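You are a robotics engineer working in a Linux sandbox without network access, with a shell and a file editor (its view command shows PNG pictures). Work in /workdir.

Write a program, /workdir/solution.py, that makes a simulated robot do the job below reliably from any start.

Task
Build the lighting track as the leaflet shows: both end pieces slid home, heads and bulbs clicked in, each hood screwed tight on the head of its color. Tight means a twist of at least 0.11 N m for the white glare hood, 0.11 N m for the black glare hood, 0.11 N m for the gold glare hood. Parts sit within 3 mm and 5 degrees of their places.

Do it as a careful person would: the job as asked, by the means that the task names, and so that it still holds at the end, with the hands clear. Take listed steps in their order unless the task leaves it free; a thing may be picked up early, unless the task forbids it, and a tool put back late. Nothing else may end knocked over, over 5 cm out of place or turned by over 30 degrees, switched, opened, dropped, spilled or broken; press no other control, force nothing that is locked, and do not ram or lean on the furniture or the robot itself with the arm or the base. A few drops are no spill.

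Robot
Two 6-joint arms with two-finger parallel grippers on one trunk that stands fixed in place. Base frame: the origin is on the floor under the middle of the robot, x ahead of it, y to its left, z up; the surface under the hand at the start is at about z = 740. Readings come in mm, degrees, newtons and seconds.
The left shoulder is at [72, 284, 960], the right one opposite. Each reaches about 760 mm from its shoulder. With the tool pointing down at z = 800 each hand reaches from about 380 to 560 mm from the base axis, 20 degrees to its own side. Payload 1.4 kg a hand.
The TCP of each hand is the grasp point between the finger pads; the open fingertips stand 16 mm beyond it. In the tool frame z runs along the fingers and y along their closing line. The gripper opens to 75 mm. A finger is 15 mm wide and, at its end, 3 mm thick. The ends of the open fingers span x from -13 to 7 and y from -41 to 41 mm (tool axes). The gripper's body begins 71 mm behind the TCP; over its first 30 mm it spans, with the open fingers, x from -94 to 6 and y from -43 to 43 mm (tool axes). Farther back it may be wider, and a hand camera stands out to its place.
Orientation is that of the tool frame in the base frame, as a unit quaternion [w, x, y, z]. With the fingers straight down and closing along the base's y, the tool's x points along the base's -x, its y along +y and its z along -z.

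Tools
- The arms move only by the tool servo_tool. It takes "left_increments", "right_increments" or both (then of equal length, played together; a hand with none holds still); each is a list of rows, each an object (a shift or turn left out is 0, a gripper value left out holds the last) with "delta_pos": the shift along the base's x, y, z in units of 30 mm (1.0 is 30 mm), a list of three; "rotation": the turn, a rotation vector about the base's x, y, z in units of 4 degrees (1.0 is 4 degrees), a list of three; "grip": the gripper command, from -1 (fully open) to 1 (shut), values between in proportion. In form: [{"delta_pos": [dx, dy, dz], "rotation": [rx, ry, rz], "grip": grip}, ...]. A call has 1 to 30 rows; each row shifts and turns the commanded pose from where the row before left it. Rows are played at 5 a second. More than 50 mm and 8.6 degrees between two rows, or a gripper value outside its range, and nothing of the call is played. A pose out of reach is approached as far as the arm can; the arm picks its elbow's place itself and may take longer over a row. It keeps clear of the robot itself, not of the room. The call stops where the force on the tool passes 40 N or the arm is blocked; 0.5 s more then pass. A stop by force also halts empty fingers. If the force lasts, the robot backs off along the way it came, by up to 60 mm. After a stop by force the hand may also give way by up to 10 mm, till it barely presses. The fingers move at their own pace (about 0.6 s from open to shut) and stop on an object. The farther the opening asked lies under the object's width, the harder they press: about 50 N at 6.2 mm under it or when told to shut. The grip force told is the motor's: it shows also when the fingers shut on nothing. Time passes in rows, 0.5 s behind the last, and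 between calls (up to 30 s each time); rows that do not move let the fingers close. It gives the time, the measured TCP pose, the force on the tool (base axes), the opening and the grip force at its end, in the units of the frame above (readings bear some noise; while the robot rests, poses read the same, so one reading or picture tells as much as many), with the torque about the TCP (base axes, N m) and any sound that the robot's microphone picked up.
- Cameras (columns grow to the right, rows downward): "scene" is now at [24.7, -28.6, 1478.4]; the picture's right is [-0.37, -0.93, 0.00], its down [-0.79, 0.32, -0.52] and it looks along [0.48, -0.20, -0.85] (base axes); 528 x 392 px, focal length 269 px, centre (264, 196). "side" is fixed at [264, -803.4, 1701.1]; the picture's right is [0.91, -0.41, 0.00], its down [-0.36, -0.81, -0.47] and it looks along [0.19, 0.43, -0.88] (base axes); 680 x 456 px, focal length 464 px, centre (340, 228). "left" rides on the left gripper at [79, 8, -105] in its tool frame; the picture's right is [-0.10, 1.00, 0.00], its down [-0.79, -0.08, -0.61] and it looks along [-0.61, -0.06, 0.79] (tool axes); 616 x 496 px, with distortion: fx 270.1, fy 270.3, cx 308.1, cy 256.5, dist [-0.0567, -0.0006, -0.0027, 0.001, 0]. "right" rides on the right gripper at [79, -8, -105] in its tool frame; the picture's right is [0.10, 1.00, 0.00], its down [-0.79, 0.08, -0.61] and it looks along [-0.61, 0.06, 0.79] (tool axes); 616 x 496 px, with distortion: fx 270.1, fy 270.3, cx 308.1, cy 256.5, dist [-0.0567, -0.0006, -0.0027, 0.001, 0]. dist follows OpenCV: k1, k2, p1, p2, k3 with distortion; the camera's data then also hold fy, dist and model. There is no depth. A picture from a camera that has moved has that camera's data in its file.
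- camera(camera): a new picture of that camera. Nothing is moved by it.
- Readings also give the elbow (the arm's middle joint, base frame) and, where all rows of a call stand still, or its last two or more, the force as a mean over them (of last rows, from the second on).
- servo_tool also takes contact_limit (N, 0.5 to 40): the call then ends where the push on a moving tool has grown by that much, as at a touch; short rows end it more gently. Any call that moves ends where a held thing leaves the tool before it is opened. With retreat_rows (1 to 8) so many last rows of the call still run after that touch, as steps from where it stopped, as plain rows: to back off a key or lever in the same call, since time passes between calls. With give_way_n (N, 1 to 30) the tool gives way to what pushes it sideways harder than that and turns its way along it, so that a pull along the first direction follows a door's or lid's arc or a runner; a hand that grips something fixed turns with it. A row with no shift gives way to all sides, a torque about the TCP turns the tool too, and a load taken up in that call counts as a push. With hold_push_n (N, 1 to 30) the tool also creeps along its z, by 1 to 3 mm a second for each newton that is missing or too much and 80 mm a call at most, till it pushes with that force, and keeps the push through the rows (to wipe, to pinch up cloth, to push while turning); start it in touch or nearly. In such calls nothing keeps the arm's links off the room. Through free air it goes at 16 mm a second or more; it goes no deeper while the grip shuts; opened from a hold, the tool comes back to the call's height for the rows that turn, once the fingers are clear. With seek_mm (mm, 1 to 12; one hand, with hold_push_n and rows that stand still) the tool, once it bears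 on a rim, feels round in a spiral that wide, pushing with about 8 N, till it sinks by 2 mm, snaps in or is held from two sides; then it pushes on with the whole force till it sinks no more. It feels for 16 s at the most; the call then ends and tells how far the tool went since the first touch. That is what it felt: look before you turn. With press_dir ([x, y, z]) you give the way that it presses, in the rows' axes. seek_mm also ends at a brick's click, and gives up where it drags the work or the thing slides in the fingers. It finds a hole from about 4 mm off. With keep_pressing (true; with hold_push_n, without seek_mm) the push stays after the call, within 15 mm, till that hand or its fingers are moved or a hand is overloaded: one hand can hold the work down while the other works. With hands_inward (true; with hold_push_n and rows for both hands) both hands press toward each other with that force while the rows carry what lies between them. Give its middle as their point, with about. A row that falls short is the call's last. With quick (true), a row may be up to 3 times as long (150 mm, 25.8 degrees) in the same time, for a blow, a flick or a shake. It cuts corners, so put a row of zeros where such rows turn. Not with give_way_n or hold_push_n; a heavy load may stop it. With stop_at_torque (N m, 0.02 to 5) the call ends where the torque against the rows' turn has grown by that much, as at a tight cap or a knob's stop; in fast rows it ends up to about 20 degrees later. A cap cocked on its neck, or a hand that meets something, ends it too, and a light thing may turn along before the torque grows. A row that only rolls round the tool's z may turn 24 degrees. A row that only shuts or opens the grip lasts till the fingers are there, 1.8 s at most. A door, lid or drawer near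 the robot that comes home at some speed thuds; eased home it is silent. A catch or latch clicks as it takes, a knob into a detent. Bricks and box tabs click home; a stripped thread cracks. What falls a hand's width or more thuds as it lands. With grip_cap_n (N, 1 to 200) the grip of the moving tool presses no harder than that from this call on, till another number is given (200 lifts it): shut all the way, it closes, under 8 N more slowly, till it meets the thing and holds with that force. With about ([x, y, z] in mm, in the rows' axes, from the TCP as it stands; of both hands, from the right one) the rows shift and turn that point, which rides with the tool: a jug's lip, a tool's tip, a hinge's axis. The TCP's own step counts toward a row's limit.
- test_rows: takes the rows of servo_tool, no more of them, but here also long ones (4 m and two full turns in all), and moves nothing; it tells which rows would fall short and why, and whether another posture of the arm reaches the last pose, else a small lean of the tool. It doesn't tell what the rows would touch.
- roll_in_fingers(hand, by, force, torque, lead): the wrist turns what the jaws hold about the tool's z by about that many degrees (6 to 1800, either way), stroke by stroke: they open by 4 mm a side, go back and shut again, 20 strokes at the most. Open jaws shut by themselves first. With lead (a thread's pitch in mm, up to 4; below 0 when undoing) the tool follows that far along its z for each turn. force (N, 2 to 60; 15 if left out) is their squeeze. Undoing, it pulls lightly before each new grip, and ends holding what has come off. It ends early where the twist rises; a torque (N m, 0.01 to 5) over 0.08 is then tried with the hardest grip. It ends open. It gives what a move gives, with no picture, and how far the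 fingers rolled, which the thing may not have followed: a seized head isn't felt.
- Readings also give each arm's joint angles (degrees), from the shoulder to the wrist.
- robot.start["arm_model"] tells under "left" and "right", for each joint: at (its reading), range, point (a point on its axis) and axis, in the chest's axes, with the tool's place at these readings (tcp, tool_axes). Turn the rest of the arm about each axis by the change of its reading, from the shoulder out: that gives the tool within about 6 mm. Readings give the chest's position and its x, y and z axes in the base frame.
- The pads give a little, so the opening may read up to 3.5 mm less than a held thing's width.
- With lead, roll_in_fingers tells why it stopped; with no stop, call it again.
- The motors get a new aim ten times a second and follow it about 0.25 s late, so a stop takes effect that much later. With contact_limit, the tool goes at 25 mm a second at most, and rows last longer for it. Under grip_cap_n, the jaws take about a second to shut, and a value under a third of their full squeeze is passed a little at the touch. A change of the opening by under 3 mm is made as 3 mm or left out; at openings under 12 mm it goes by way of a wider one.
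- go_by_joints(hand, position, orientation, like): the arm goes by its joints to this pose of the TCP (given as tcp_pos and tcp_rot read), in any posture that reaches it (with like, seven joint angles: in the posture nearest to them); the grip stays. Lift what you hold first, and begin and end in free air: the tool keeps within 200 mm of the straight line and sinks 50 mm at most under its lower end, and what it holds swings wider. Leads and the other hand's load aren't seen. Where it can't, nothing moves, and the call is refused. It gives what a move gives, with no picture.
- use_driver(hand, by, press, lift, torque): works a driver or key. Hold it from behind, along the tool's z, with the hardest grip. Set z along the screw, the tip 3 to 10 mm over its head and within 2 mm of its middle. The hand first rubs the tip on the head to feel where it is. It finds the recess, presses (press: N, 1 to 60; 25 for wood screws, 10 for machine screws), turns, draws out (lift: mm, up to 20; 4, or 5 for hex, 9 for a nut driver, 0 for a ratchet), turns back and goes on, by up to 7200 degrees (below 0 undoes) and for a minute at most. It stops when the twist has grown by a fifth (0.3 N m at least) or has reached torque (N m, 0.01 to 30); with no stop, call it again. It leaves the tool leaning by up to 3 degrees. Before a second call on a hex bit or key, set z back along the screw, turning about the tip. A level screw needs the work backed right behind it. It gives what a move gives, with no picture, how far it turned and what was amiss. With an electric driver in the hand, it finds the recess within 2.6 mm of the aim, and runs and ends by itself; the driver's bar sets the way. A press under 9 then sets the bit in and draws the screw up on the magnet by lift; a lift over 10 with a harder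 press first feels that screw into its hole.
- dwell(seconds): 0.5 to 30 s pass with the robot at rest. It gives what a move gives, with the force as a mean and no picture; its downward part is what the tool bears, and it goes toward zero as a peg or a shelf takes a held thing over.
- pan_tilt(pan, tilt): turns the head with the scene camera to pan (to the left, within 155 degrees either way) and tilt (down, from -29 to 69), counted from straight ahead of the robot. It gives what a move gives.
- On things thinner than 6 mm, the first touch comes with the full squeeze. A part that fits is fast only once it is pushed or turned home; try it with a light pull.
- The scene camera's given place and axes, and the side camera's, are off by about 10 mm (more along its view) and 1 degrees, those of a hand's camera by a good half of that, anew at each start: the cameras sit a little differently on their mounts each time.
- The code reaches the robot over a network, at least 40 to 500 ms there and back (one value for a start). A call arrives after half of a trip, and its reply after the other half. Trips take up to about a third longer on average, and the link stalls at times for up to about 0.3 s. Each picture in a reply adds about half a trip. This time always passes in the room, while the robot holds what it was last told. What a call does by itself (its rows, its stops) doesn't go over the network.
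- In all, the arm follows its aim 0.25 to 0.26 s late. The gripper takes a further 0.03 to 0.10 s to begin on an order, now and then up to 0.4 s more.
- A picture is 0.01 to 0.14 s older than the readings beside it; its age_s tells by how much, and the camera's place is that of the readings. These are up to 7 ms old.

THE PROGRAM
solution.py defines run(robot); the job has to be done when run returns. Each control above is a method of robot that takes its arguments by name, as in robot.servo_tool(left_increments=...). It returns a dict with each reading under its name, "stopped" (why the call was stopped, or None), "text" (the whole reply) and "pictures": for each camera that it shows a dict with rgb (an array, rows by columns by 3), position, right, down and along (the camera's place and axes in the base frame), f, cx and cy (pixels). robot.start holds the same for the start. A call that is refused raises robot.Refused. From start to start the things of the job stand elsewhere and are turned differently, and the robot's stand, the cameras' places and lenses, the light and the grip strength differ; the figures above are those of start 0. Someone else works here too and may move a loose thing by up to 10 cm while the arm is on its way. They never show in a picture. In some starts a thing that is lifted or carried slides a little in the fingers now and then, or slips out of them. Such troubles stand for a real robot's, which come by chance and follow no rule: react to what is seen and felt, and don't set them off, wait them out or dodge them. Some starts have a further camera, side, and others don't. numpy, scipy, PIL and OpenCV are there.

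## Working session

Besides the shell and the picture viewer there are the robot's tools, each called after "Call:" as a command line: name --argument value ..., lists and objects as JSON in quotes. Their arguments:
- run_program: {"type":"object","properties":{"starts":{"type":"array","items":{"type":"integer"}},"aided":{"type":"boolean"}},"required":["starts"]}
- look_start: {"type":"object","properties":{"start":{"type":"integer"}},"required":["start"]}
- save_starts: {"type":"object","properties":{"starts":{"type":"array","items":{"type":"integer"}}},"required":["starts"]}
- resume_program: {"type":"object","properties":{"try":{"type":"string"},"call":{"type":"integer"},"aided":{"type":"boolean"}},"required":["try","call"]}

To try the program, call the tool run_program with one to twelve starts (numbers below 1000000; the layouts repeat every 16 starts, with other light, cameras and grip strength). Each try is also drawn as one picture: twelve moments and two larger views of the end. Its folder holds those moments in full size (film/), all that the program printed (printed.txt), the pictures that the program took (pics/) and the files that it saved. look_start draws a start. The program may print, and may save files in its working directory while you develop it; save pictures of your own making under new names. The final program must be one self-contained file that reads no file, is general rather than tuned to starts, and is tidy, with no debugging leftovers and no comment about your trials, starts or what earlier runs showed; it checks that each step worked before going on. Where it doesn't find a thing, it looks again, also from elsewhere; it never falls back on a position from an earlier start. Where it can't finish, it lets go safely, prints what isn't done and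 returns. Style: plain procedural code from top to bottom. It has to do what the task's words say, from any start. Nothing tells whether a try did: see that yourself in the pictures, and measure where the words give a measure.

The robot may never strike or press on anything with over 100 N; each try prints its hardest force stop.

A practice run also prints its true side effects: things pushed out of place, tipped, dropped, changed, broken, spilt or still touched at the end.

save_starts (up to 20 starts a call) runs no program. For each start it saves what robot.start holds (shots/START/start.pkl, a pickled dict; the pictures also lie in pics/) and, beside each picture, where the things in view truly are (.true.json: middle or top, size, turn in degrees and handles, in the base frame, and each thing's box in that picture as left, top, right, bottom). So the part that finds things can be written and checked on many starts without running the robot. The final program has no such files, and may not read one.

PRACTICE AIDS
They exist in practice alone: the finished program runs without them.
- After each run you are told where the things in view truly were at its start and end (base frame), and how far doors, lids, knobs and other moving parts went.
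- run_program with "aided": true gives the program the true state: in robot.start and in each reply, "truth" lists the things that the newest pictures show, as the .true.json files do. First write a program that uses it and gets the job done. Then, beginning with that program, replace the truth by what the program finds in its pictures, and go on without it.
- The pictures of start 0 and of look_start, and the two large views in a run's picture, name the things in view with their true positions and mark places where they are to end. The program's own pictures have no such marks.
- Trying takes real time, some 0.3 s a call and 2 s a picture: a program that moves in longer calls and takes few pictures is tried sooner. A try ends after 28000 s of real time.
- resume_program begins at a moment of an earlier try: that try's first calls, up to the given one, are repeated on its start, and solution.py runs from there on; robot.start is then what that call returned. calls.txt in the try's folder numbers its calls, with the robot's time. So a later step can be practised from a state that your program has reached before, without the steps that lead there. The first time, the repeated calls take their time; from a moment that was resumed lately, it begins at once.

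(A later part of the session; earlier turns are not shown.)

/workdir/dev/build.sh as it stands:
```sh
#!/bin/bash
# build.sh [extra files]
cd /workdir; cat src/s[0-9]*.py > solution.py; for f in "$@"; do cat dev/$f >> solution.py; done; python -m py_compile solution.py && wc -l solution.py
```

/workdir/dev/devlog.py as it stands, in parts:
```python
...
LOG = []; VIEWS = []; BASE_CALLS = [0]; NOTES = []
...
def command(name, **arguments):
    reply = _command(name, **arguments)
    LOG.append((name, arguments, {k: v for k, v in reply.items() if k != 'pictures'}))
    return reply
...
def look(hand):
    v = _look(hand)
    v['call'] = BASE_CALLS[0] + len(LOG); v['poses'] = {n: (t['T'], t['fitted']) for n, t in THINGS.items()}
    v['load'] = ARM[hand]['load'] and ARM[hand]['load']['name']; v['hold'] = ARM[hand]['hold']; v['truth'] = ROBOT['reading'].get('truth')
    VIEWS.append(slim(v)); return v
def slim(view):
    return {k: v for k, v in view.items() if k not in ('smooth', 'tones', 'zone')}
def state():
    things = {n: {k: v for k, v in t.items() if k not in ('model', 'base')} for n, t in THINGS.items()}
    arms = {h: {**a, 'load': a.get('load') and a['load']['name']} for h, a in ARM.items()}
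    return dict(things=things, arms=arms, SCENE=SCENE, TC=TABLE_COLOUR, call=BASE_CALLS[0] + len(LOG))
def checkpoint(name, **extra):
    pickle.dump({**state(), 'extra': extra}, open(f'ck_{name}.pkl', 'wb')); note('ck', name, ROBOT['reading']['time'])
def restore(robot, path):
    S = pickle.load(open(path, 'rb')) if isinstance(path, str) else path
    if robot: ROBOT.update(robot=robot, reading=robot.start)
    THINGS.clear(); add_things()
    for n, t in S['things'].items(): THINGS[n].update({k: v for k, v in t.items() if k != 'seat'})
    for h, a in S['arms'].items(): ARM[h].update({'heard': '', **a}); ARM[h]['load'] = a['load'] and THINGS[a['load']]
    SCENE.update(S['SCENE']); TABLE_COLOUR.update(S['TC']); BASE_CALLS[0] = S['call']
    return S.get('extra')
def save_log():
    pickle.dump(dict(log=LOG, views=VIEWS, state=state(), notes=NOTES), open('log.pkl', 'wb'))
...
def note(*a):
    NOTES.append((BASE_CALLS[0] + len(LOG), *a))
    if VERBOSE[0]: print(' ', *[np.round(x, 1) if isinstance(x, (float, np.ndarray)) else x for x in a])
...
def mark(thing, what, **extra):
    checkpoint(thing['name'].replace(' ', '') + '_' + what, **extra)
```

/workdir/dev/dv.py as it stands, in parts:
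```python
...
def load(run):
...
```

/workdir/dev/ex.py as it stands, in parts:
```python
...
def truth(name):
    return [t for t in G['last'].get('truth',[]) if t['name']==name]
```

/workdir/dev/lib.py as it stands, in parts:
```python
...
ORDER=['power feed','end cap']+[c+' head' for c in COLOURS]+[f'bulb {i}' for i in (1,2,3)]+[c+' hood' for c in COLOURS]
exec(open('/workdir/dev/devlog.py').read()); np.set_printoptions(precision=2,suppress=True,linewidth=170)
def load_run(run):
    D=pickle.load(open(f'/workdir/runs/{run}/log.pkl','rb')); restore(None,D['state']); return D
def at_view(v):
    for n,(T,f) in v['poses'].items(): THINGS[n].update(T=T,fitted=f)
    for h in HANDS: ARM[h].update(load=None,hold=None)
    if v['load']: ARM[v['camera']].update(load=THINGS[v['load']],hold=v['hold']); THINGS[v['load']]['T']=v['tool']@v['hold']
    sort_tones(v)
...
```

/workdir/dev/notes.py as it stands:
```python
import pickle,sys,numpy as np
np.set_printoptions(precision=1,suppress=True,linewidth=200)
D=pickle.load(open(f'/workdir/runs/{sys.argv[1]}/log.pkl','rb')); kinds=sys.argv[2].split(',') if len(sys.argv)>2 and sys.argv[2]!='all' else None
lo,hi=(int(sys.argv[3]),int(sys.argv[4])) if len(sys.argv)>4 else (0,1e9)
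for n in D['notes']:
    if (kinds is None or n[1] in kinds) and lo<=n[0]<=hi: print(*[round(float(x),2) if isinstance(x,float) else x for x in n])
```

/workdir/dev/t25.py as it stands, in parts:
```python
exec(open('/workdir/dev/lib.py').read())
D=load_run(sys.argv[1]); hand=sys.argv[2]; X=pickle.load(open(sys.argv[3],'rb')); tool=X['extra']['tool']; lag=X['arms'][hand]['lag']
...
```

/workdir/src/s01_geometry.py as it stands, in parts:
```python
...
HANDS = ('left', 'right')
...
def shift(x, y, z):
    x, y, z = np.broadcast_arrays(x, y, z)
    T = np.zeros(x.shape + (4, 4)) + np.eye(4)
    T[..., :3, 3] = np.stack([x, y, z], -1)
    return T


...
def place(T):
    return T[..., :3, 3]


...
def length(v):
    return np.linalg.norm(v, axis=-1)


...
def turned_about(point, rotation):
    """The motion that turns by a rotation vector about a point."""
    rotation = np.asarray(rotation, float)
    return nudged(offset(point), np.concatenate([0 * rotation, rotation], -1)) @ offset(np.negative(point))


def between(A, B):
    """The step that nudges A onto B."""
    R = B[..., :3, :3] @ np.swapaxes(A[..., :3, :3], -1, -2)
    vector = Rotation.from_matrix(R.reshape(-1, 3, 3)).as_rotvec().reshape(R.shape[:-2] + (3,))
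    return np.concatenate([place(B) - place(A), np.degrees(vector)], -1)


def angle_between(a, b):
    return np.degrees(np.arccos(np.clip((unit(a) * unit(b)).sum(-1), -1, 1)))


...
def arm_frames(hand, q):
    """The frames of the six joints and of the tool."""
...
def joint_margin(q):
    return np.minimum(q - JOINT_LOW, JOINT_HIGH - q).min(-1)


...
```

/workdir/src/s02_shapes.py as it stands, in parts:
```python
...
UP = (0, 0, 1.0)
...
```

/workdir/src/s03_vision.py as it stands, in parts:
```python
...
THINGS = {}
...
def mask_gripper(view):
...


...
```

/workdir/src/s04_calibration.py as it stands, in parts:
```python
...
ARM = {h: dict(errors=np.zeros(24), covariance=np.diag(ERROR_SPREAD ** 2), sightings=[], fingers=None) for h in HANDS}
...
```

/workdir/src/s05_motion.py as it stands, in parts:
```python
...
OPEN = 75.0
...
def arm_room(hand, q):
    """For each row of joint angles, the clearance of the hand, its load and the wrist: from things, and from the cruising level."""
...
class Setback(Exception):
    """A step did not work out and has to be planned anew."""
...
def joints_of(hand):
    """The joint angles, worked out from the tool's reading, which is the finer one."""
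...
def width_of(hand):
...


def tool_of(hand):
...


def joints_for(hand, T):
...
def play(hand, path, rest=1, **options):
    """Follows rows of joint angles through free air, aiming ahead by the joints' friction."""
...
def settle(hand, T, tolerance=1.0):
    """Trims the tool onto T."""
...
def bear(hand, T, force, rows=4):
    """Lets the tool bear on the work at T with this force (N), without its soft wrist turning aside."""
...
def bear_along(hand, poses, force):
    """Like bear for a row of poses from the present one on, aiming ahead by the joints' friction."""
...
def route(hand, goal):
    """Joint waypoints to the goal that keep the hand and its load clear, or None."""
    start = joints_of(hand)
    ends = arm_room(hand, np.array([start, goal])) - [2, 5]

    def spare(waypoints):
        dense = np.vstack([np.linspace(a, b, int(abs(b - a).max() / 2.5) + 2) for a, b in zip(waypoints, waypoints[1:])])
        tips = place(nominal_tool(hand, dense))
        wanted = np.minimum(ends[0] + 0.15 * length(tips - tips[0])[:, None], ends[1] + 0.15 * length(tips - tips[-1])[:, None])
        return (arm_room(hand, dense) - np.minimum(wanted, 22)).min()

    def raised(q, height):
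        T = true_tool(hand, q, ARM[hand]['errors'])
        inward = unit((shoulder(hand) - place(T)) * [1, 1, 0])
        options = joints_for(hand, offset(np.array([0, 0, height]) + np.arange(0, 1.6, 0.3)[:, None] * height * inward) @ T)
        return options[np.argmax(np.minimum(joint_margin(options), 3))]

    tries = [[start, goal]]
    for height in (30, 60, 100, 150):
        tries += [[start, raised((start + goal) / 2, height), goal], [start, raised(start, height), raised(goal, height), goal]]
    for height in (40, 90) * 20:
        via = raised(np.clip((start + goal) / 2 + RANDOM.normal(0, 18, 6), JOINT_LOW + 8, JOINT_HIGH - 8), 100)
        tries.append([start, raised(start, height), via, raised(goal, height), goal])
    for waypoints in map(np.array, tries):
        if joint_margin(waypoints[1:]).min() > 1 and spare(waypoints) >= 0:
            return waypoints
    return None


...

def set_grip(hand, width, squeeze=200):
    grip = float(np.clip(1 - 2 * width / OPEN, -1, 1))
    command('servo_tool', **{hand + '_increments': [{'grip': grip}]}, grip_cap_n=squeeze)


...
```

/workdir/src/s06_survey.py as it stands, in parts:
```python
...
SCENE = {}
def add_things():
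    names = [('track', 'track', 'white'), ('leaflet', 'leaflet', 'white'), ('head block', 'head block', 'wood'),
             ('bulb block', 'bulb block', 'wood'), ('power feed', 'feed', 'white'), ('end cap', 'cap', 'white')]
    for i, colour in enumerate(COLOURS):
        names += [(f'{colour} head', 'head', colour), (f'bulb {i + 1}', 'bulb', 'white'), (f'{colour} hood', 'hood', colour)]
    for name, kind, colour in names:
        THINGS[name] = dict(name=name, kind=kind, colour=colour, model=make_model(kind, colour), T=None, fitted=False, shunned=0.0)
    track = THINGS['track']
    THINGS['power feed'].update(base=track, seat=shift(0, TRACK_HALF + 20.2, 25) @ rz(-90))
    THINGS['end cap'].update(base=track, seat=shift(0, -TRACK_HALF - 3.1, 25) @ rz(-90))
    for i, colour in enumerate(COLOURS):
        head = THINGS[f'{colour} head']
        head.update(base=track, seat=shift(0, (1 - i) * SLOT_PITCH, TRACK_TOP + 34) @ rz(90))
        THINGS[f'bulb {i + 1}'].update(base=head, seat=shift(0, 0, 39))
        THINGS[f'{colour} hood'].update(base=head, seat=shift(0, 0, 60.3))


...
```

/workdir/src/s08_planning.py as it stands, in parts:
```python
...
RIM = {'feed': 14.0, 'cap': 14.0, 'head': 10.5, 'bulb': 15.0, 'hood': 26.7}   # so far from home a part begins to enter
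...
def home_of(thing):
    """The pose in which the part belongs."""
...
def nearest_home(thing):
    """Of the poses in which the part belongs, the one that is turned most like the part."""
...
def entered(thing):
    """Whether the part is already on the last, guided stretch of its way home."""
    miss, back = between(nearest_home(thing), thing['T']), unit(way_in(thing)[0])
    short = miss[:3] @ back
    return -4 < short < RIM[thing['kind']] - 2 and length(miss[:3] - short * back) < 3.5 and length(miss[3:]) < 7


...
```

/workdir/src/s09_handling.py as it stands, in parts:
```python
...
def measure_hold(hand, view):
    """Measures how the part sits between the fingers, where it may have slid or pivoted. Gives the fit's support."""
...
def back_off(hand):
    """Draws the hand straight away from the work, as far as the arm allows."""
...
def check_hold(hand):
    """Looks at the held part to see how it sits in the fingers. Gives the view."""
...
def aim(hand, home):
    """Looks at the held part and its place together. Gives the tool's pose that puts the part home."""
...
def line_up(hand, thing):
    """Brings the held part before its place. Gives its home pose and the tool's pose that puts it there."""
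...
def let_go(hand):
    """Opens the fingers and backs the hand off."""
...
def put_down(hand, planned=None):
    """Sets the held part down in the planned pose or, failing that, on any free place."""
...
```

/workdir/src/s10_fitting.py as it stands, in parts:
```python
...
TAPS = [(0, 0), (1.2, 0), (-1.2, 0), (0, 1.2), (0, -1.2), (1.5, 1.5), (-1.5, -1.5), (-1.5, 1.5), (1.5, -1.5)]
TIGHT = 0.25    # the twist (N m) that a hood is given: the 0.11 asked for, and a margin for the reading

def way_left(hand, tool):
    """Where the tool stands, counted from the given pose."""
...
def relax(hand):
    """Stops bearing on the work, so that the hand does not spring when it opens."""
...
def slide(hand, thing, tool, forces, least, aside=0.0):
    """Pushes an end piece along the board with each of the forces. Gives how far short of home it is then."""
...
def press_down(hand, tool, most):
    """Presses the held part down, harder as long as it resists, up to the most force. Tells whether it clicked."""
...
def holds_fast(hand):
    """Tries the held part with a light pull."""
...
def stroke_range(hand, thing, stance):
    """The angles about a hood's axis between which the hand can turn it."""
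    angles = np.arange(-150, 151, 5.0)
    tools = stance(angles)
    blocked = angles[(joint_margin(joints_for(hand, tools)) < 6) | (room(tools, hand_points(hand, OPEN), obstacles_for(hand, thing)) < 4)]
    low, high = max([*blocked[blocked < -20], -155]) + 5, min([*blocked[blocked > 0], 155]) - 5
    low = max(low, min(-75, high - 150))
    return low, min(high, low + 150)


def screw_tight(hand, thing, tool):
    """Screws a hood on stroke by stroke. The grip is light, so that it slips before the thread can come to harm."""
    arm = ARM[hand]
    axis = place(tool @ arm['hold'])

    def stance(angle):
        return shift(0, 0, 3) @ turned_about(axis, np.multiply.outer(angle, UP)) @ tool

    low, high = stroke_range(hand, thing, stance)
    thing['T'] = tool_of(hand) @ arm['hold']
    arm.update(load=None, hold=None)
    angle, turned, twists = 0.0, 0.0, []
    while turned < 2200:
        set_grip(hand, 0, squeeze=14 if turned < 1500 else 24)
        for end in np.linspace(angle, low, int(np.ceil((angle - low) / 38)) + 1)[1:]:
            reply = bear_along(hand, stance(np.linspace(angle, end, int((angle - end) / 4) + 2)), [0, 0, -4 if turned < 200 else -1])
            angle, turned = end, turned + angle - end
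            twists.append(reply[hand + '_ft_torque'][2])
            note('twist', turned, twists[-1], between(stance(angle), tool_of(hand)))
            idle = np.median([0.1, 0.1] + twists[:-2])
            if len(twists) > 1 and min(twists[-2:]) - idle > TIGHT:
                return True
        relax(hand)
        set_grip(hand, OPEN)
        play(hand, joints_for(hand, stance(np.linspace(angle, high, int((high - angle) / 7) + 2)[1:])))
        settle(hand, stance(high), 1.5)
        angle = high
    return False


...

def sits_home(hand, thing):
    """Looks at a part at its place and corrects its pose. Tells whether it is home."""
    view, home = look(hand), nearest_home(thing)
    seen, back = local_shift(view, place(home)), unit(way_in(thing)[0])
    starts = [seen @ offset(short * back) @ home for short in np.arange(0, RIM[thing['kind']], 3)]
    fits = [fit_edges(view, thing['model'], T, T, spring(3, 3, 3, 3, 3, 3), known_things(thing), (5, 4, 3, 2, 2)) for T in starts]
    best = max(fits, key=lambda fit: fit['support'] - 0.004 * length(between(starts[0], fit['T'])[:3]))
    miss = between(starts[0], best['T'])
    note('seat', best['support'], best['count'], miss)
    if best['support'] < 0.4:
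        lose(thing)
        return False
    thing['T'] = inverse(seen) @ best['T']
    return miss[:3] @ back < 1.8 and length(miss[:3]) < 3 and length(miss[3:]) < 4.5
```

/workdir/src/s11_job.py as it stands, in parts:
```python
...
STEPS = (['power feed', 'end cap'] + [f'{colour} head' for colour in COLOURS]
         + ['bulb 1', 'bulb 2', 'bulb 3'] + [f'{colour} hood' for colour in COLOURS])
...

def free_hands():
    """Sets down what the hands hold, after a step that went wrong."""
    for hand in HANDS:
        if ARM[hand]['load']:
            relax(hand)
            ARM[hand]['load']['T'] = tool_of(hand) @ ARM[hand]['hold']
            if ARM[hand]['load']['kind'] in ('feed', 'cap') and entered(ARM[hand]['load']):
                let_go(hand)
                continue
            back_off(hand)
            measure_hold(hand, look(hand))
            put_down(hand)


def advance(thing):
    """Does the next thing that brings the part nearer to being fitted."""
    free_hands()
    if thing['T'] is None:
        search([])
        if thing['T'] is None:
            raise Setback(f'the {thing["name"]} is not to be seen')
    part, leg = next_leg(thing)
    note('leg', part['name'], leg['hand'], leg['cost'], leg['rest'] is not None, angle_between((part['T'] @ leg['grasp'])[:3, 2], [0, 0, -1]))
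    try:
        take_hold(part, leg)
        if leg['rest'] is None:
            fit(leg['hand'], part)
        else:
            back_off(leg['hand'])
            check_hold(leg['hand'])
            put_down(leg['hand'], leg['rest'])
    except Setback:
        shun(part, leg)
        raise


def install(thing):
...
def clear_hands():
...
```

View /workdir/runs/024_start10/film.png

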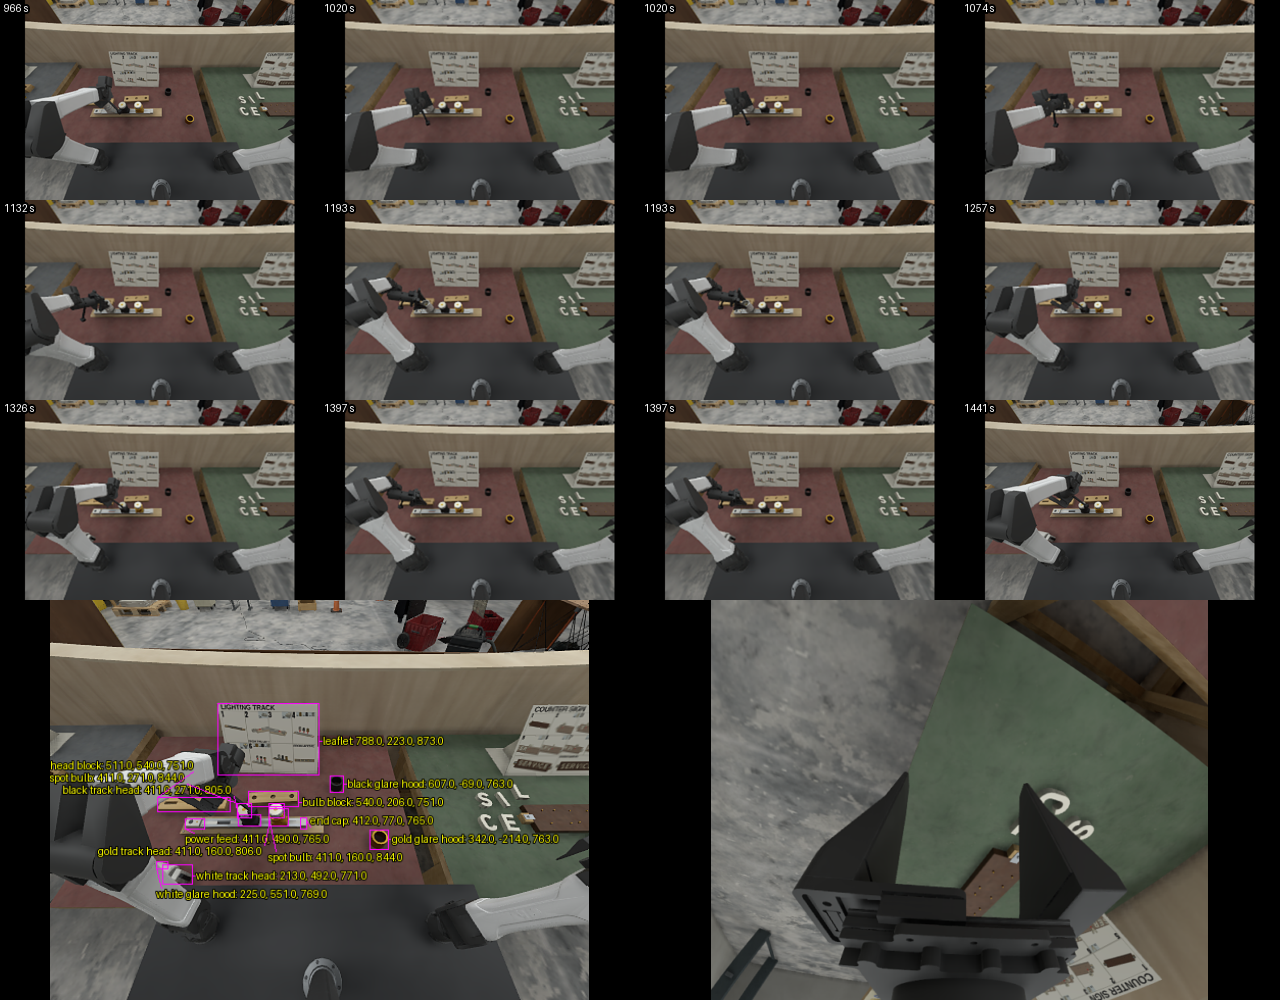

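```bash
cd /workdir; cat > dev/calls.py <<'E'
import pickle,sys,numpy as np
D=pickle.load(open(f'/workdir/runs/{sys.argv[1]}/log.pkl','rb')); base=D['state']['call']-len(D['log']); lo,hi=int(sys.argv[2]),int(sys.argv[3]); names=sys.argv[4].split(',') if len(sys.argv)>4 else []
for i,(n,kw,r) in enumerate(D['log']):
    c=base+i+1
    if not lo<=c<=hi: continue
    if n!='servo_tool': print(c,n,kw); continue
    h='left' if 'left_increments' in kw else 'right'; rows=kw[h+'_increments']
    t=[f"{[int(x) for x in u['centre']]} y{u['yaw']:.0f} t{u['tilt']}" for nm in names for u in r.get('truth') or [] if nm in u['name']]
    print(c,h[0],len(rows),'g%.1f'%rows[0]['grip'] if 'grip' in rows[0] else '',f"w={r[h+'_width']} f={r[h+'_finger_force']}",np.round(r[h+'_contact_force']).astype(int),r[h+'_ft_torque'],*t,r.get('heard') or '',r['stopped'] or '')
E
python dev/calls.py 024_start10 529 567 "white track,white glare"; echo; python dev/calls.py 023_start10 574 584 "white track,white glare"
```

```text
529 l 11  w=56.0 f=12.5 [4 0 0] [-0.03, 0.06, 0.13] [411, 380, 806] y89 t1 [410, 380, 866] y83 t1  
530 l 11  w=56.0 f=12.0 [0 0 0] [0.04, -0.08, 0.11] [411, 381, 806] y89 t0 [411, 381, 866] y46 t0  
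531 l 11  w=56.0 f=12.4 [-2 -4  0] [0.04, -0.07, 0.13] [411, 380, 806] y89 t0 [412, 380, 866] y8 t0  
532 l 11  w=56.0 f=12.4 [-5 -4  1] [-0.05, 0.0, 0.05] [411, 380, 806] y89 t0 [412, 380, 866] y-29 t0  
533 l 5  w=56.0 f=12.4 [3 5 3] [0.09, -0.08, -0.08] [411, 380, 806] y89 t0 [411, 380, 866] y-29 t0  
534 l 1 g-1.0 w=74.8 f=0.1 [ 2  1 -1] [-0.01, -0.01, -0.04] [411, 380, 806] y89 t0 [411, 380, 866] y-29 t0  
535 l 23  w=74.8 f=0.0 [-5  2  1] [-0.1, 0.04, -0.08] [411, 380, 806] y89 t0 [411, 380, 866] y-10 t0  
536 l 6  w=74.8 f=0.0 [-3  1  0] [-0.09, -0.01, -0.06] [411, 380, 806] y89 t0 [411, 380, 866] y-10 t0  
537 l 1 g1.0 w=57.4 f=13.1 [ 2 -1  0] [-0.02, 0.02, 0.05] [411, 380, 806] y89 t1 [410, 381, 866] y-10 t1  
538 l 11  w=57.4 f=13.0 [ 4 -1  1] [-0.09, 0.07, 0.08] [411, 380, 806] y89 t1 [410, 380, 866] y-47 t1  
539 l 11  w=57.4 f=12.4 [-3 -2  0] [0.03, -0.12, 0.14] [411, 380, 806] y89 t1 [410, 380, 866] y-85 t1  
540 l 11  w=57.4 f=13.0 [-2 -3  0] [0.04, -0.06, 0.11] [411, 381, 806] y89 t0 [411, 381, 866] y-123 t0  
541 l 11  w=57.4 f=12.4 [-4 -4  0] [-0.12, -0.03, 0.1] [411, 381, 806] y89 t0 [411, 381, 866] y-160 t0  
542 l 5  w=57.4 f=12.2 [4 4 3] [0.01, 0.06, -0.09] [411, 380, 806] y89 t1 [410, 380, 865] y-160 t1  
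543 l 1 g-1.0 w=74.5 f=0.1 [1 1 0] [-0.04, -0.03, 0.02] [411, 380, 806] y89 t1 [410, 380, 865] y-160 t1  
544 l 23  w=74.5 f=0.1 [-5  2  0] [-0.1, 0.01, -0.04] [411, 380, 806] y89 t0 [411, 380, 866] y-139 t0  
545 l 5  w=74.5 f=0.0 [ 2 -1 -1] [0.04, 0.08, -0.01] [411, 380, 806] y89 t0 [411, 380, 866] y-139 t0  
546 l 5  w=74.5 f=0.1 [ 4 -3 -1] [0.06, -0.02, 0.1] [411, 380, 806] y89 t0 [411, 380, 866] y-139 t0  
547 l 1 g1.0 w=57.7 f=14.8 [-5  2  0] [0.06, -0.09, 0.01] [411, 380, 806] y89 t1 [412, 380, 866] y-139 t1  
548 l 11  w=57.7 f=14.3 [ 3 -1  2] [-0.07, 0.07, 0.24] [411, 381, 806] y89 t0 [411, 381, 865] y-175 t0  
549 l 11  w=56.8 f=16.5 [ 1 -3  2] [0.13, 0.15, 0.64] [409, 381, 806] y89 t3 [405, 381, 866] y173 t3  
550 l 11  w=57.1 f=12.9 [ 2 -3  1] [0.04, 0.01, 0.27] [409, 382, 808] y89 t4 [405, 384, 867] y174 t4  
551 l 11  w=56.3 f=10.1 [-3 -6  0] [-0.06, 0.08, 0.16] [411, 383, 808] y89 t4 [410, 388, 867] y173 t4  
552 l 5  w=56.0 f=15.1 [ 0  1 -1] [0.04, -0.01, -0.07] [411, 383, 808] y89 t4 [410, 388, 867] y173 t4  
553 l 1 g-1.0 w=75.1 f=0.0 [ 0 -1  0] [-0.01, -0.06, -0.03] [411, 383, 808] y89 t4 [410, 388, 867] y173 t4  
554 l 23  w=75.1 f=0.0 [-5  3 -1] [-0.06, 0.0, -0.06] [410, 377, 808] y90 t4 [408, 373, 867] y174 t4  
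555 l 5  w=75.1 f=0.1 [-4  2  0] [-0.04, 0.02, -0.04] [410, 377, 808] y90 t4 [408, 373, 867] y174 t4  
556 l 1 g1.0 w=56.8 f=13.8 [0 0 0] [-0.09, 0.06, -0.1] [410, 377, 808] y90 t4 [408, 374, 867] y174 t4  
557 l 11  w=56.0 f=9.0 [4 1 0] [0.02, 0.01, 0.23] [407, 378, 808] y90 t5 [402, 376, 867] y174 t5  
558 l 11  w=55.7 f=8.7 [-2 -3  2] [-0.08, -0.07, 0.32] [405, 380, 808] y90 t8 [397, 380, 867] y174 t8  
559 l 11  w=55.1 f=12.9 [ 1 -7  2] [0.03, 0.03, 0.22] [406, 382, 809] y90 t8 [398, 385, 868] y174 t8  
560 l 11  w=26.1 f=0.0 [ 0 -1  1] [-0.01, -0.01, -0.02] [409, 406, 818] y90 t35 [407, 441, 866] y177 t35 pop stopped in row 11 (left hand): the held thing left the tool; the commanded pose is now the measured one
561 l 5  w=0.0 f=5.7 [1 0 0] [-0.03, 0.05, 0.02] [214, 492, 771] y-135 t91 [226, 551, 769] y168 t91  
562 l 1 g-1.0 w=74.5 f=0.1 [0 1 0] [0.01, -0.03, -0.03] [213, 492, 771] y-102 t91 [225, 551, 769] y168 t91  
563 l 23  w=74.5 f=0.0 [-4  2  0] [-0.08, -0.02, -0.09] [213, 492, 771] y-102 t91 [225, 551, 769] y168 t91  
564 l 5  w=74.5 f=0.1 [-1  0 -3] [-0.08, 0.03, -0.06] [213, 492, 771] y-102 t91 [225, 551, 769] y168 t91  
565 l 1 g1.0 w=0.0 f=36.0 [ 4 -2  0] [0.0, 0.02, -0.02] [213, 492, 771] y-102 t91 [225, 551, 769] y168 t91  
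566 l 11  w=0.0 f=35.6 [ 4 -1  0] [0.01, 0.04, 0.04] [213, 492, 771] y-102 t91 [225, 551, 769] y168 t91  
567 l 11  w=0.0 f=36.0 [-4 -3  0] [0.0, -0.05, 0.08] [213, 492, 771] y-102 t91 [225, 551, 769] y168 t91  

574 l 1 g1.0 w=56.3 f=53.4 [-4  3  0] [0.0, -0.06, -0.06] [410, 380, 806] y90 t1 [409, 380, 866] y-94 t1  
575 dwell {'seconds': 0.5}
576 l 8  w=56.3 f=53.1 [ 4 -1  2] [0.01, 0.03, 0.08] [410, 380, 806] y89 t1 [409, 380, 866] y-121 t1  
577 l 8  w=56.3 f=52.6 [ 3 -1  2] [0.05, 0.15, 0.12] [410, 381, 806] y89 t1 [409, 381, 866] y-148 t1  
578 l 8  w=56.0 f=51.7 [-2 -2  1] [0.07, -0.17, 0.21] [411, 381, 806] y89 t1 [411, 382, 866] y-173 t1  
579 l 3  w=56.0 f=51.8 [-4 -2  2] [0.1, -0.07, 0.24] [411, 381, 806] y89 t1 [412, 382, 866] y-177 t1  
580 l 3  w=56.0 f=51.7 [-2 -2  2] [0.07, -0.08, 0.32] [411, 381, 806] y89 t1 [411, 382, 866] y179 t1  
581 l 3  w=56.0 f=52.0 [-3 -2  2] [0.07, -0.05, 0.26] [411, 381, 806] y89 t1 [412, 382, 866] y175 t1  
582 l 3  w=55.7 f=49.6 [-1 -4  0] [0.09, -0.13, 0.58] [411, 381, 806] y89 t1 [411, 382, 866] y173 t1  
583 l 3  w=55.4 f=49.2 [ 0 -7  1] [0.42, -0.11, 1.26] [411, 381, 806] y89 t2 [411, 383, 866] y173 t2  
584 camera {'camera': 'left'}
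```

```bash
cd /workdir
python - <<'E'
p='/workdir/src/s10_fitting.py'; s=open(p).read()
a=s.index('def screw_tight'); b=s.index('def sits_home')
s=s[:a]+'''def screw(hand, thing, tool, most):
    """Turns a hood on stroke by stroke, until it has been turned so far in all. Tells whether it got tight before."""
    arm = ARM[hand]
    axis = place(tool @ arm['hold'])
    sweep = length((place(arm_frames(hand, joints_of(hand))[3]) - axis)[:2])
    pace = np.clip(np.degrees(8 / sweep), 2, 7)

    def stance(angle):
        return shift(0, 0, 2.5) @ turned_about(axis, np.multiply.outer(angle, UP)) @ tool

    def arc(start, end):
        return stance(np.linspace(start, end, int(abs(end - start) / pace) + 2))

    low, high = stroke_range(hand, thing, stance)
    thing['T'] = tool_of(hand) @ arm['hold']
    arm.update(load=None, hold=None)
    angle, twists = 0.0, [0.1, 0.1]
    while thing['turned'] < most:
        if angle <= low:
            relax(hand)
            set_grip(hand, OPEN)
            play(hand, joints_for(hand, arc(angle, high)[1:]))
            settle(hand, stance(high), 1.5)
            set_grip(hand, 0)
            angle = high
        if not 52 < width_of(hand) < 62 or 'pop' in arm['heard']:
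            raise Setback(f'the {thing["name"]} is not between the fingers')
        idle = np.median(twists[:25])
        step = 2.5 if max(twists[-2:]) > idle + 0.1 else 8 if thing['turned'] > THREAD - 90 else 40
        end = max(angle - step, low)
        twists.append(bear_along(hand, arc(angle, end), [0, 0, -4])[hand + '_ft_torque'][2])
        thing['turned'], angle = thing['turned'] + angle - end, end
        note('twist', thing['turned'], twists[-1], between(stance(angle), tool_of(hand)))
        if twists[-1] > idle + TIGHT and step < 3:
            bear(hand, shift(0, 0, -2.5) @ stance(angle + 2.5), [0, 0, -10])
            return True
    return False


def fit(hand, thing):
    """Takes the held part home, lets go and looks whether it sits as it should."""
    kind, resumed = thing['kind'], entered(thing)
    ARM[hand]['heard'] = ''
    if resumed:
        home = nearest_home(thing)
        tool = aim(hand, home)
    else:
        back_off(hand)
        check_hold(hand)
        home, tool = line_up(hand, thing)
        ARM[hand]['heard'], thing['turned'] = '', 0.0
        mark(thing, 'lined', hand=hand, home=home, tool=tool)
        tool = (enter_track if kind in ('feed', 'cap') else enter_from_above)(hand, thing, home, tool)
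    if kind in ('feed', 'cap'):
        fast = slide(hand, thing, tool, (10, 14, 18, 22), 0) < 5
    elif kind == 'hood':
        press_down(hand, tool, 6)
        if way_left(hand, tool)[2] > 10:
            raise Setback(f'the {thing["name"]} does not come down to its thread')
        if not resumed and angle_between(tool[:3, 2], np.negative(UP)) > 22:
            return take_anew(hand, thing)
        fast = screw(hand, thing, tool, thing['turned'] + THREAD + 400)
    else:
        fast = press_down(hand, tool, 30) or holds_fast(hand)
        if not fast and not resumed:
            raise Setback(f'the {thing["name"]} does not click in')
    relax(hand)
    let_go(hand)
    if not (sits_home(hand, thing) and fast):
        raise Setback(f'the {thing["name"]} is not fast in its place')
    thing.update(T=home_of(thing), fitted=True)


def take_anew(hand, thing):
    """Leaves a hood standing on its thread, so that it can be taken again with the hand more upright."""
    relax(hand)
    let_go(hand)
    thing.update(T=shift(0, 0, 4.5) @ home_of(thing), shunned=0.0)


'''+s[b:]
s=s.replace("TIGHT = 0.25    # the twist (N m) that a hood is given: the 0.11 asked for, and a margin for the reading","TIGHT = 0.27     # the twist (N m) that a hood is given: the 0.11 asked for, and a margin for the reading\nTHREAD = 1080.0  # a hood goes on by about this angle")
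s=s.replace('''def screw(hand, thing, tool, most):
    """Turns a hood on stroke by stroke, until it has been turned so far in all. Tells whether it got tight before."""''','''def screw(hand, thing, tool):
    """Turns a hood on stroke by stroke, in small steps toward the end. Tells whether it got tight."""''')
s=s.replace("    angle, twists = 0.0, [0.1, 0.1]\n","    angle, twists, most = 0.0, [0.1, 0.1], thing['turned'] + THREAD + 400\n").replace("screw(hand, thing, tool, thing['turned'] + THREAD + 400)","screw(hand, thing, tool)")
s=s.replace("if twists[-1] > idle + TIGHT and step < 3:","if twists[-1] > idle + TIGHT:")
open(p,'w').write(s)
p='/workdir/src/s06_survey.py'; s=open(p).read()
s=s.replace("T=None, fitted=False, shunned=0.0)","T=None, fitted=False, shunned=0.0, turned=0.0)")
open(p,'w').write(s)
p='/workdir/src/s05_motion.py'; s=open(p).read()
s=s.replace("def set_grip(hand, width, squeeze=200):","def set_grip(hand, width):").replace(", grip_cap_n=squeeze)",")")
open(p,'w').write(s)
p='/workdir/src/s08_planning.py'; s=open(p).read()
s=s.replace("""    short = miss[:3] @ back
    return -4 < short < RIM[thing['kind']] - 2 and length(miss[:3] - short * back) < 3.5 and length(miss[3:]) < 7""","""    short, slack = miss[:3] @ back, 3 if thing['turned'] else 1
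    return -4 * slack < short < RIM[thing['kind']] - 2 and length(miss[:3] - short * back) < 3.5 * slack and length(miss[3:]) < 7 * slack""")
open(p,'w').write(s)
E
cat > dev/e12.py <<'E'
def run(robot):
    X = restore(robot, '/workdir/runs/020_start10/ck_whitehood.pkl'); hand = X['hand']
    try:
        for name in ('bulb 1', 'bulb 2', 'bulb 3'): THINGS[name]['T'] = home_of(THINGS[name])
        fit(hand, THINGS['white hood'])
        for name in STEPS[-3:]: install(THINGS[name])
        clear_hands()
    finally:
        save_log()
E
dev/build.sh devlog.py e12.py
```

```text
2133 solution.py
```

Call:
resume_program --try "020_start10" --call 450 --aided true

```text
start 10: the program crashed; ended at 1672 s after 315 calls; force stops 0; side effects: none; picture: runs/025_start10/film.png
truly, at the start (base frame, mm): power feed middle [220.0, 436.0, 753.0], turned 8.0 degrees; end cap middle [356.0, -64.0, 753.0], turned -49.0 degrees; white track head middle [330.0, 218.0, 766.0], turned -150.0 degrees; black track head middle [595.0, 501.0, 766.0], turned -21.0 degrees; gold track head middle [353.0, 705.0, 766.0], turned -137.0 degrees; spot bulb middle [597.0, 220.0, 765.0], turned -138.0 degrees; spot bulb middle [502.0, 358.0, 765.0], turned -91.0 degrees; spot bulb middle [213.0, 185.0, 765.0], turned -154.0 degrees; white glare hood middle [532.0, -187.0, 763.0], turned 55.0 degrees; black glare hood middle [607.0, -69.0, 763.0], turned 66.0 degrees; gold glare hood middle [342.0, -214.0, 763.0], turned 120.0 degrees; bulb block middle [540.0, 206.0, 751.0], turned -87.0 degrees; head block middle [511.0, 540.0, 751.0], turned -90.0 degrees
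truly, at the end (base frame, mm): power feed middle [411.0, 480.0, 765.0], turned -90.0 degrees; end cap middle [412.0, 77.0, 765.0], turned -90.0 degrees; white track head middle [411.0, 380.0, 806.0], turned 89.0 degrees; black track head middle [411.0, 270.0, 806.0], turned 89.0 degrees; gold track head middle [411.0, 160.0, 806.0], turned 91.0 degrees; spot bulb middle [411.0, 160.0, 844.0], turned 63.0 degrees; spot bulb middle [411.0, 270.0, 844.0], turned 179.0 degrees; spot bulb middle [411.0, 381.0, 844.0], turned -154.0 degrees; white glare hood middle [411.0, 381.0, 865.0], turned 159.0 degrees; black glare hood middle [411.0, 270.0, 865.0], turned 125.0 degrees; gold glare hood middle [411.0, 160.0, 870.0], turned -105.0 degrees; bulb block middle [540.0, 206.0, 751.0], turned -87.0 degrees; leaflet middle [788.0, 223.0, 873.0], turned -92.0 degrees; head block middle [511.0, 540.0, 751.0], turned -90.0 degrees
Trying again: a pose is out of reach.
Trying again: no clear way.
Trying again: no clear way.
Trying again: no clear way.
Trying again: no clear way.
Trying again: no clear way.
Trying again: no clear way.
Trying again: no clear way.
Trying again: no clear way.
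Trying again: no clear way.
Trying again: no clear way.
Traceback (most recent call last):
  File "solution.py", line 2130, in run
    for name in STEPS[-3:]: install(THINGS[name])
                            ~~~~~~~^^^^^^^^^^^^^^
  File "solution.py", line 2051, in install
    raise Setback(f'the {thing["name"]} could not be fitted')
<run_path>.Setback: the gold hood could not be fitted
```

```bash
cd /workdir; python dev/notes.py 025_start10 leg,seat,ck,tap,hold | cut -c1-120; python - <<'E'
import pickle,numpy as np
D=pickle.load(open('/workdir/runs/025_start10/log.pkl','rb'))
print(' '.join(f"{n[0]}:{n[2]:.0f}|{n[3]:.2f}" if n[1]=='twist' else '\n' for n in D['notes'] if n[1] in('twist','leg')))
E
python dev/calls.py 025_start10 745 770 "gold glare"
```

```text
452 hold 0.83
454 hold 0.83
460 hold 0.86
460 ck whitehood_lined 987.1
468 tap [-1.  -1.  18.5]
477 leg white hood left 0.0 False 0.0
487 hold 0.89
571 seat 0.83 152.0 [-0.3 -0.2  0.2 -0.6  0.3 -0. ]
571 leg black hood left 2.0 False 45.0
583 hold 0.98
585 hold 0.97
588 hold 0.99
588 ck blackhood_lined 1275.7
598 tap [-0.8 -1.3 18.9]
606 leg black hood left 0.0 False 0.0
616 hold 0.68
704 seat 0.78 153.0 [ 0.3  0.8 -1.7  0.  -0.2 -0. ]
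704 leg gold hood left 0.62 False 25.0
715 hold 0.98
718 hold 0.95
724 hold 0.97
728 hold 0.98
728 ck goldhood_lined 1587.7
734 tap [-1.8  0.4 18.5]
742 leg gold hood left 0.0 False 0.0
753 hold 0.81
755 leg gold hood left 0.0 False 0.41
756 leg gold hood left 0.0 False 0.41
757 leg gold hood left 0.0 False 0.41
758 leg gold hood left 0.0 False 0.41
759 leg gold hood left 0.02 False 4.71
760 leg gold hood left 0.02 False 4.9
761 leg gold hood left 0.61 False 24.59
762 leg gold hood left 0.62 False 25.1
763 leg gold hood left 0.62 False 25.28
764 leg gold hood left 0.88 False 29.64

 490:40|0.07 491:80|0.11 492:115|0.10 497:155|0.09 498:195|0.10 499:235|0.08 500:265|0.07 506:305|0.07 507:345|0.08 508:385|0.09 509:415|0.06 515:455|0.06 516:495|0.07 517:535|0.07 518:565|0.06 525:605|0.09 526:645|0.10 527:685|0.11 528:715|0.09 534:755|0.09 535:795|0.08 536:835|0.11 537:865|0.07 544:905|0.08 545:945|0.07 546:985|0.08 547:1015|0.08 552:1023|0.08 553:1031|0.09 554:1039|0.07 555:1047|0.06 556:1055|0.08 557:1063|0.08 558:1071|0.07 559:1079|0.15 560:1087|0.16 561:1095|0.25 562:1098|0.22 563:1100|0.24 564:1102|0.28 565:1105|0.23 566:1108|0.69 
 
 619:40|0.06 620:80|0.07 621:120|0.09 622:135|0.07 628:175|0.07 629:215|0.13 630:255|0.09 631:285|0.08 638:325|0.09 639:365|0.06 640:405|0.07 641:435|0.09 648:475|0.09 649:515|0.11 650:555|0.04 651:585|0.06 656:625|0.07 657:665|0.07 658:705|0.09 659:735|0.10 664:775|0.07 665:815|0.10 666:855|0.10 667:885|0.08 676:925|0.09 677:965|0.07 678:1005|0.04 679:1013|0.10 680:1021|0.08 681:1029|0.09 682:1035|0.06 687:1043|0.10 688:1051|0.10 689:1059|0.10 690:1067|0.04 691:1075|0.09 692:1083|0.12 693:1091|0.21 694:1094|0.19 695:1096|0.24 696:1098|0.27 697:1101|0.26 698:1104|0.33 699:1106|0.76 
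 
 
 
 
 
 
 
 
 
 
 

745 l 3  w=72.5 f=0.1 [ 2 -1  0] [0.04, -0.05, 0.02] [411, 160, 870] y-105 t0  
746 camera {'camera': 'left'}
747 l 8  w=72.5 f=0.1 [1 1 1] [-0.05, 0.02, 0.05] [411, 160, 870] y-105 t0  
748 camera {'camera': 'left'}
749 l 7  w=72.5 f=0.1 [-3  3  0] [-0.01, 0.05, -0.08] [411, 160, 870] y-105 t0  
750 l 5  w=72.5 f=0.1 [ 1 -1 -2] [0.11, 0.0, -0.01] [411, 160, 870] y-105 t0  
751 l 5  w=72.5 f=0.0 [ 6 -2 -1] [-0.03, 0.08, -0.07] [411, 160, 870] y-105 t0  
752 l 1 g1.0 w=57.1 f=53.2 [ 4 -2  0] [-0.09, 0.02, -0.08] [412, 160, 870] y-105 t0  
753 camera {'camera': 'left'}
754 l 5  w=57.1 f=52.8 [ 2 -2 10] [-0.09, 0.17, -0.02] [411, 160, 870] y-105 t0  
755 l 5  w=57.1 f=53.2 [ 2 -2 14] [-0.05, 0.3, 0.01] [411, 160, 870] y-105 t0  
756 l 1 g-1.0 w=75.1 f=0.1 [-4  2  0] [0.06, -0.08, 0.02] [411, 160, 870] y-105 t0  
757 l 1 g-1.0 w=75.1 f=0.1 [-2  2  2] [0.05, -0.05, -0.01] [411, 160, 870] y-105 t0  
758 l 1 g-1.0 w=75.1 f=0.0 [-2  1  0] [0.05, -0.01, 0.03] [411, 160, 870] y-105 t0  
759 l 1 g-1.0 w=75.1 f=0.1 [-2  1  0] [0.01, -0.01, 0.03] [411, 160, 870] y-105 t0  
760 l 1 g-1.0 w=75.1 f=0.1 [-1  2  0] [0.01, -0.05, 0.04] [411, 160, 870] y-105 t0  
761 l 1 g-1.0 w=75.1 f=0.0 [-2  0  0] [0.03, -0.05, 0.02] [411, 160, 870] y-105 t0  
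762 l 1 g-1.0 w=75.1 f=0.0 [-1  1  0] [0.05, -0.01, 0.01] [411, 160, 870] y-105 t0  
763 l 1 g-1.0 w=75.1 f=0.0 [-1  0 -1] [0.05, -0.03, 0.02] [411, 160, 870] y-105 t0  
764 l 1 g-1.0 w=75.1 f=0.0 [-2  1  0] [0.01, -0.02, 0.03] [411, 160, 870] y-105 t0  
765 l 1 g-1.0 w=75.1 f=0.1 [-1  0  0] [0.01, -0.06, 0.01] [411, 160, 870] y-105 t0  
```

```bash
cd /workdir; python - <<'E'
p='/workdir/src/s10_fitting.py'; s=open(p).read()
s=s.replace('''    low, high = max([*blocked[blocked < -20], -155]) + 5, min([*blocked[blocked > 0], 155]) - 5
    low = max(low, min(-75, high - 150))
''','''    low, high = max([*blocked[blocked < 0], -155]) + 5, min([*blocked[blocked > 0], 155]) - 5
    if high - low < 25:
        raise Setback(f'there is no room to turn the {thing["name"]}')
    low = max(low, min(-75, high - 150))
''')
s=s.replace("THREAD = 1080.0  #","THREAD = 1100.0  #").replace("thing['turned'] > THREAD - 90 else 40","thing['turned'] > THREAD - 120 else 40")
open(p,'w').write(s)
p='/workdir/src/s05_motion.py'; s=open(p).read()
s=s.replace('''    def spare(waypoints):''','''    def spare(waypoints, slope):''')
s=s.replace("ends[0] + 0.15 * length(tips - tips[0])[:, None], ends[1] + 0.15 * length(tips - tips[-1])[:, None]","ends[0] + slope * length(tips - tips[0])[:, None], ends[1] + slope * length(tips - tips[-1])[:, None]")
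s=s.replace('''    for waypoints in map(np.array, tries):
        if joint_margin(waypoints[1:]).min() > 1 and spare(waypoints) >= 0:
            return waypoints
''','''    for slope in (0.15, 0.03):
        for waypoints in map(np.array, tries):
            if joint_margin(waypoints[1:]).min() > 1 and spare(waypoints, slope) >= 0:
                return waypoints
''')
open(p,'w').write(s)
p='/workdir/src/s11_job.py'; s=open(p).read()
a=s.index('def free_hands'); b=s.index('def advance')
s=s[:a]+'''def free_hands():
    """Gets the hands empty and away from the work, after a step that went wrong."""
    for hand in HANDS:
        thing = ARM[hand]['load']
        if thing:
            thing['T'] = tool_of(hand) @ ARM[hand]['hold']
        if thing and not (entered(thing) and (thing['turned'] or thing['kind'] in ('feed', 'cap'))):
            relax(hand)
            back_off(hand)
            measure_hold(hand, look(hand))
            put_down(hand)
        elif thing or arm_room(hand, joints_of(hand)[None])[0, 0] < 10:
            relax(hand)
            let_go(hand)


'''+s[b:]
open(p,'w').write(s)
E
cat > dev/full.py <<'E'
_run = run
def run(robot):
    t0 = time.time()
    try:
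        _run(robot)
    finally:
        save_log(); print(f'real {time.time() - t0:.0f} s, cpu {time.process_time():.0f} s, {len(VIEWS)} views')
_survey = survey
def survey(robot):
    _survey(robot); command('dwell', seconds=0.5); checkpoint('survey')
_install = install
def install(thing):
    _install(thing); checkpoint(thing['name'].replace(' ', '') + '_done')
E
python - <<'E'
p='/workdir/dev/devlog.py'; s=open(p).read()
s=s.replace("def slim(view):\n    return {k: v for k, v in view.items() if k not in ('smooth', 'tones', 'zone')}","""def slim(view):
    v = {k: v for k, v in view.items() if k not in ('smooth', 'tones', 'zone', 'rgb', 'inside', 'clear')}
    v['png'] = cv2.imencode('.png', view['rgb'])[1]; return v
def fat(v):
    if 'rgb' not in v:
        v['rgb'] = cv2.imdecode(v['png'], 1); v['inside'] = SCENE['lens', v['camera']]['inside']; mask_gripper(v)
    return v""")
s+='''
_print = print
def print(*a, **k):
    if a and isinstance(a[0], str) and a[0].startswith(('Trying', 'Giving', 'While')):
        note('setback', a[0]); _print(f'[{BASE_CALLS[0] + len(LOG)}]', a[0].replace('Trying again: ', ''))
    else: _print(*a, **k)
'''
open(p,'w').write(s)
p='/workdir/dev/lib.py'; s=open(p).read()
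s=s.replace("def at_view(v):\n","def at_view(v):\n    fat(v)\n")
open(p,'w').write(s)
E
dev/build.sh devlog.py full.py; df -h /workdir | tail -1; du -sh runs
```

```text
2153 solution.py
/dev/vda        252G  4.3G   77G   6% /
2.0G	runs
```

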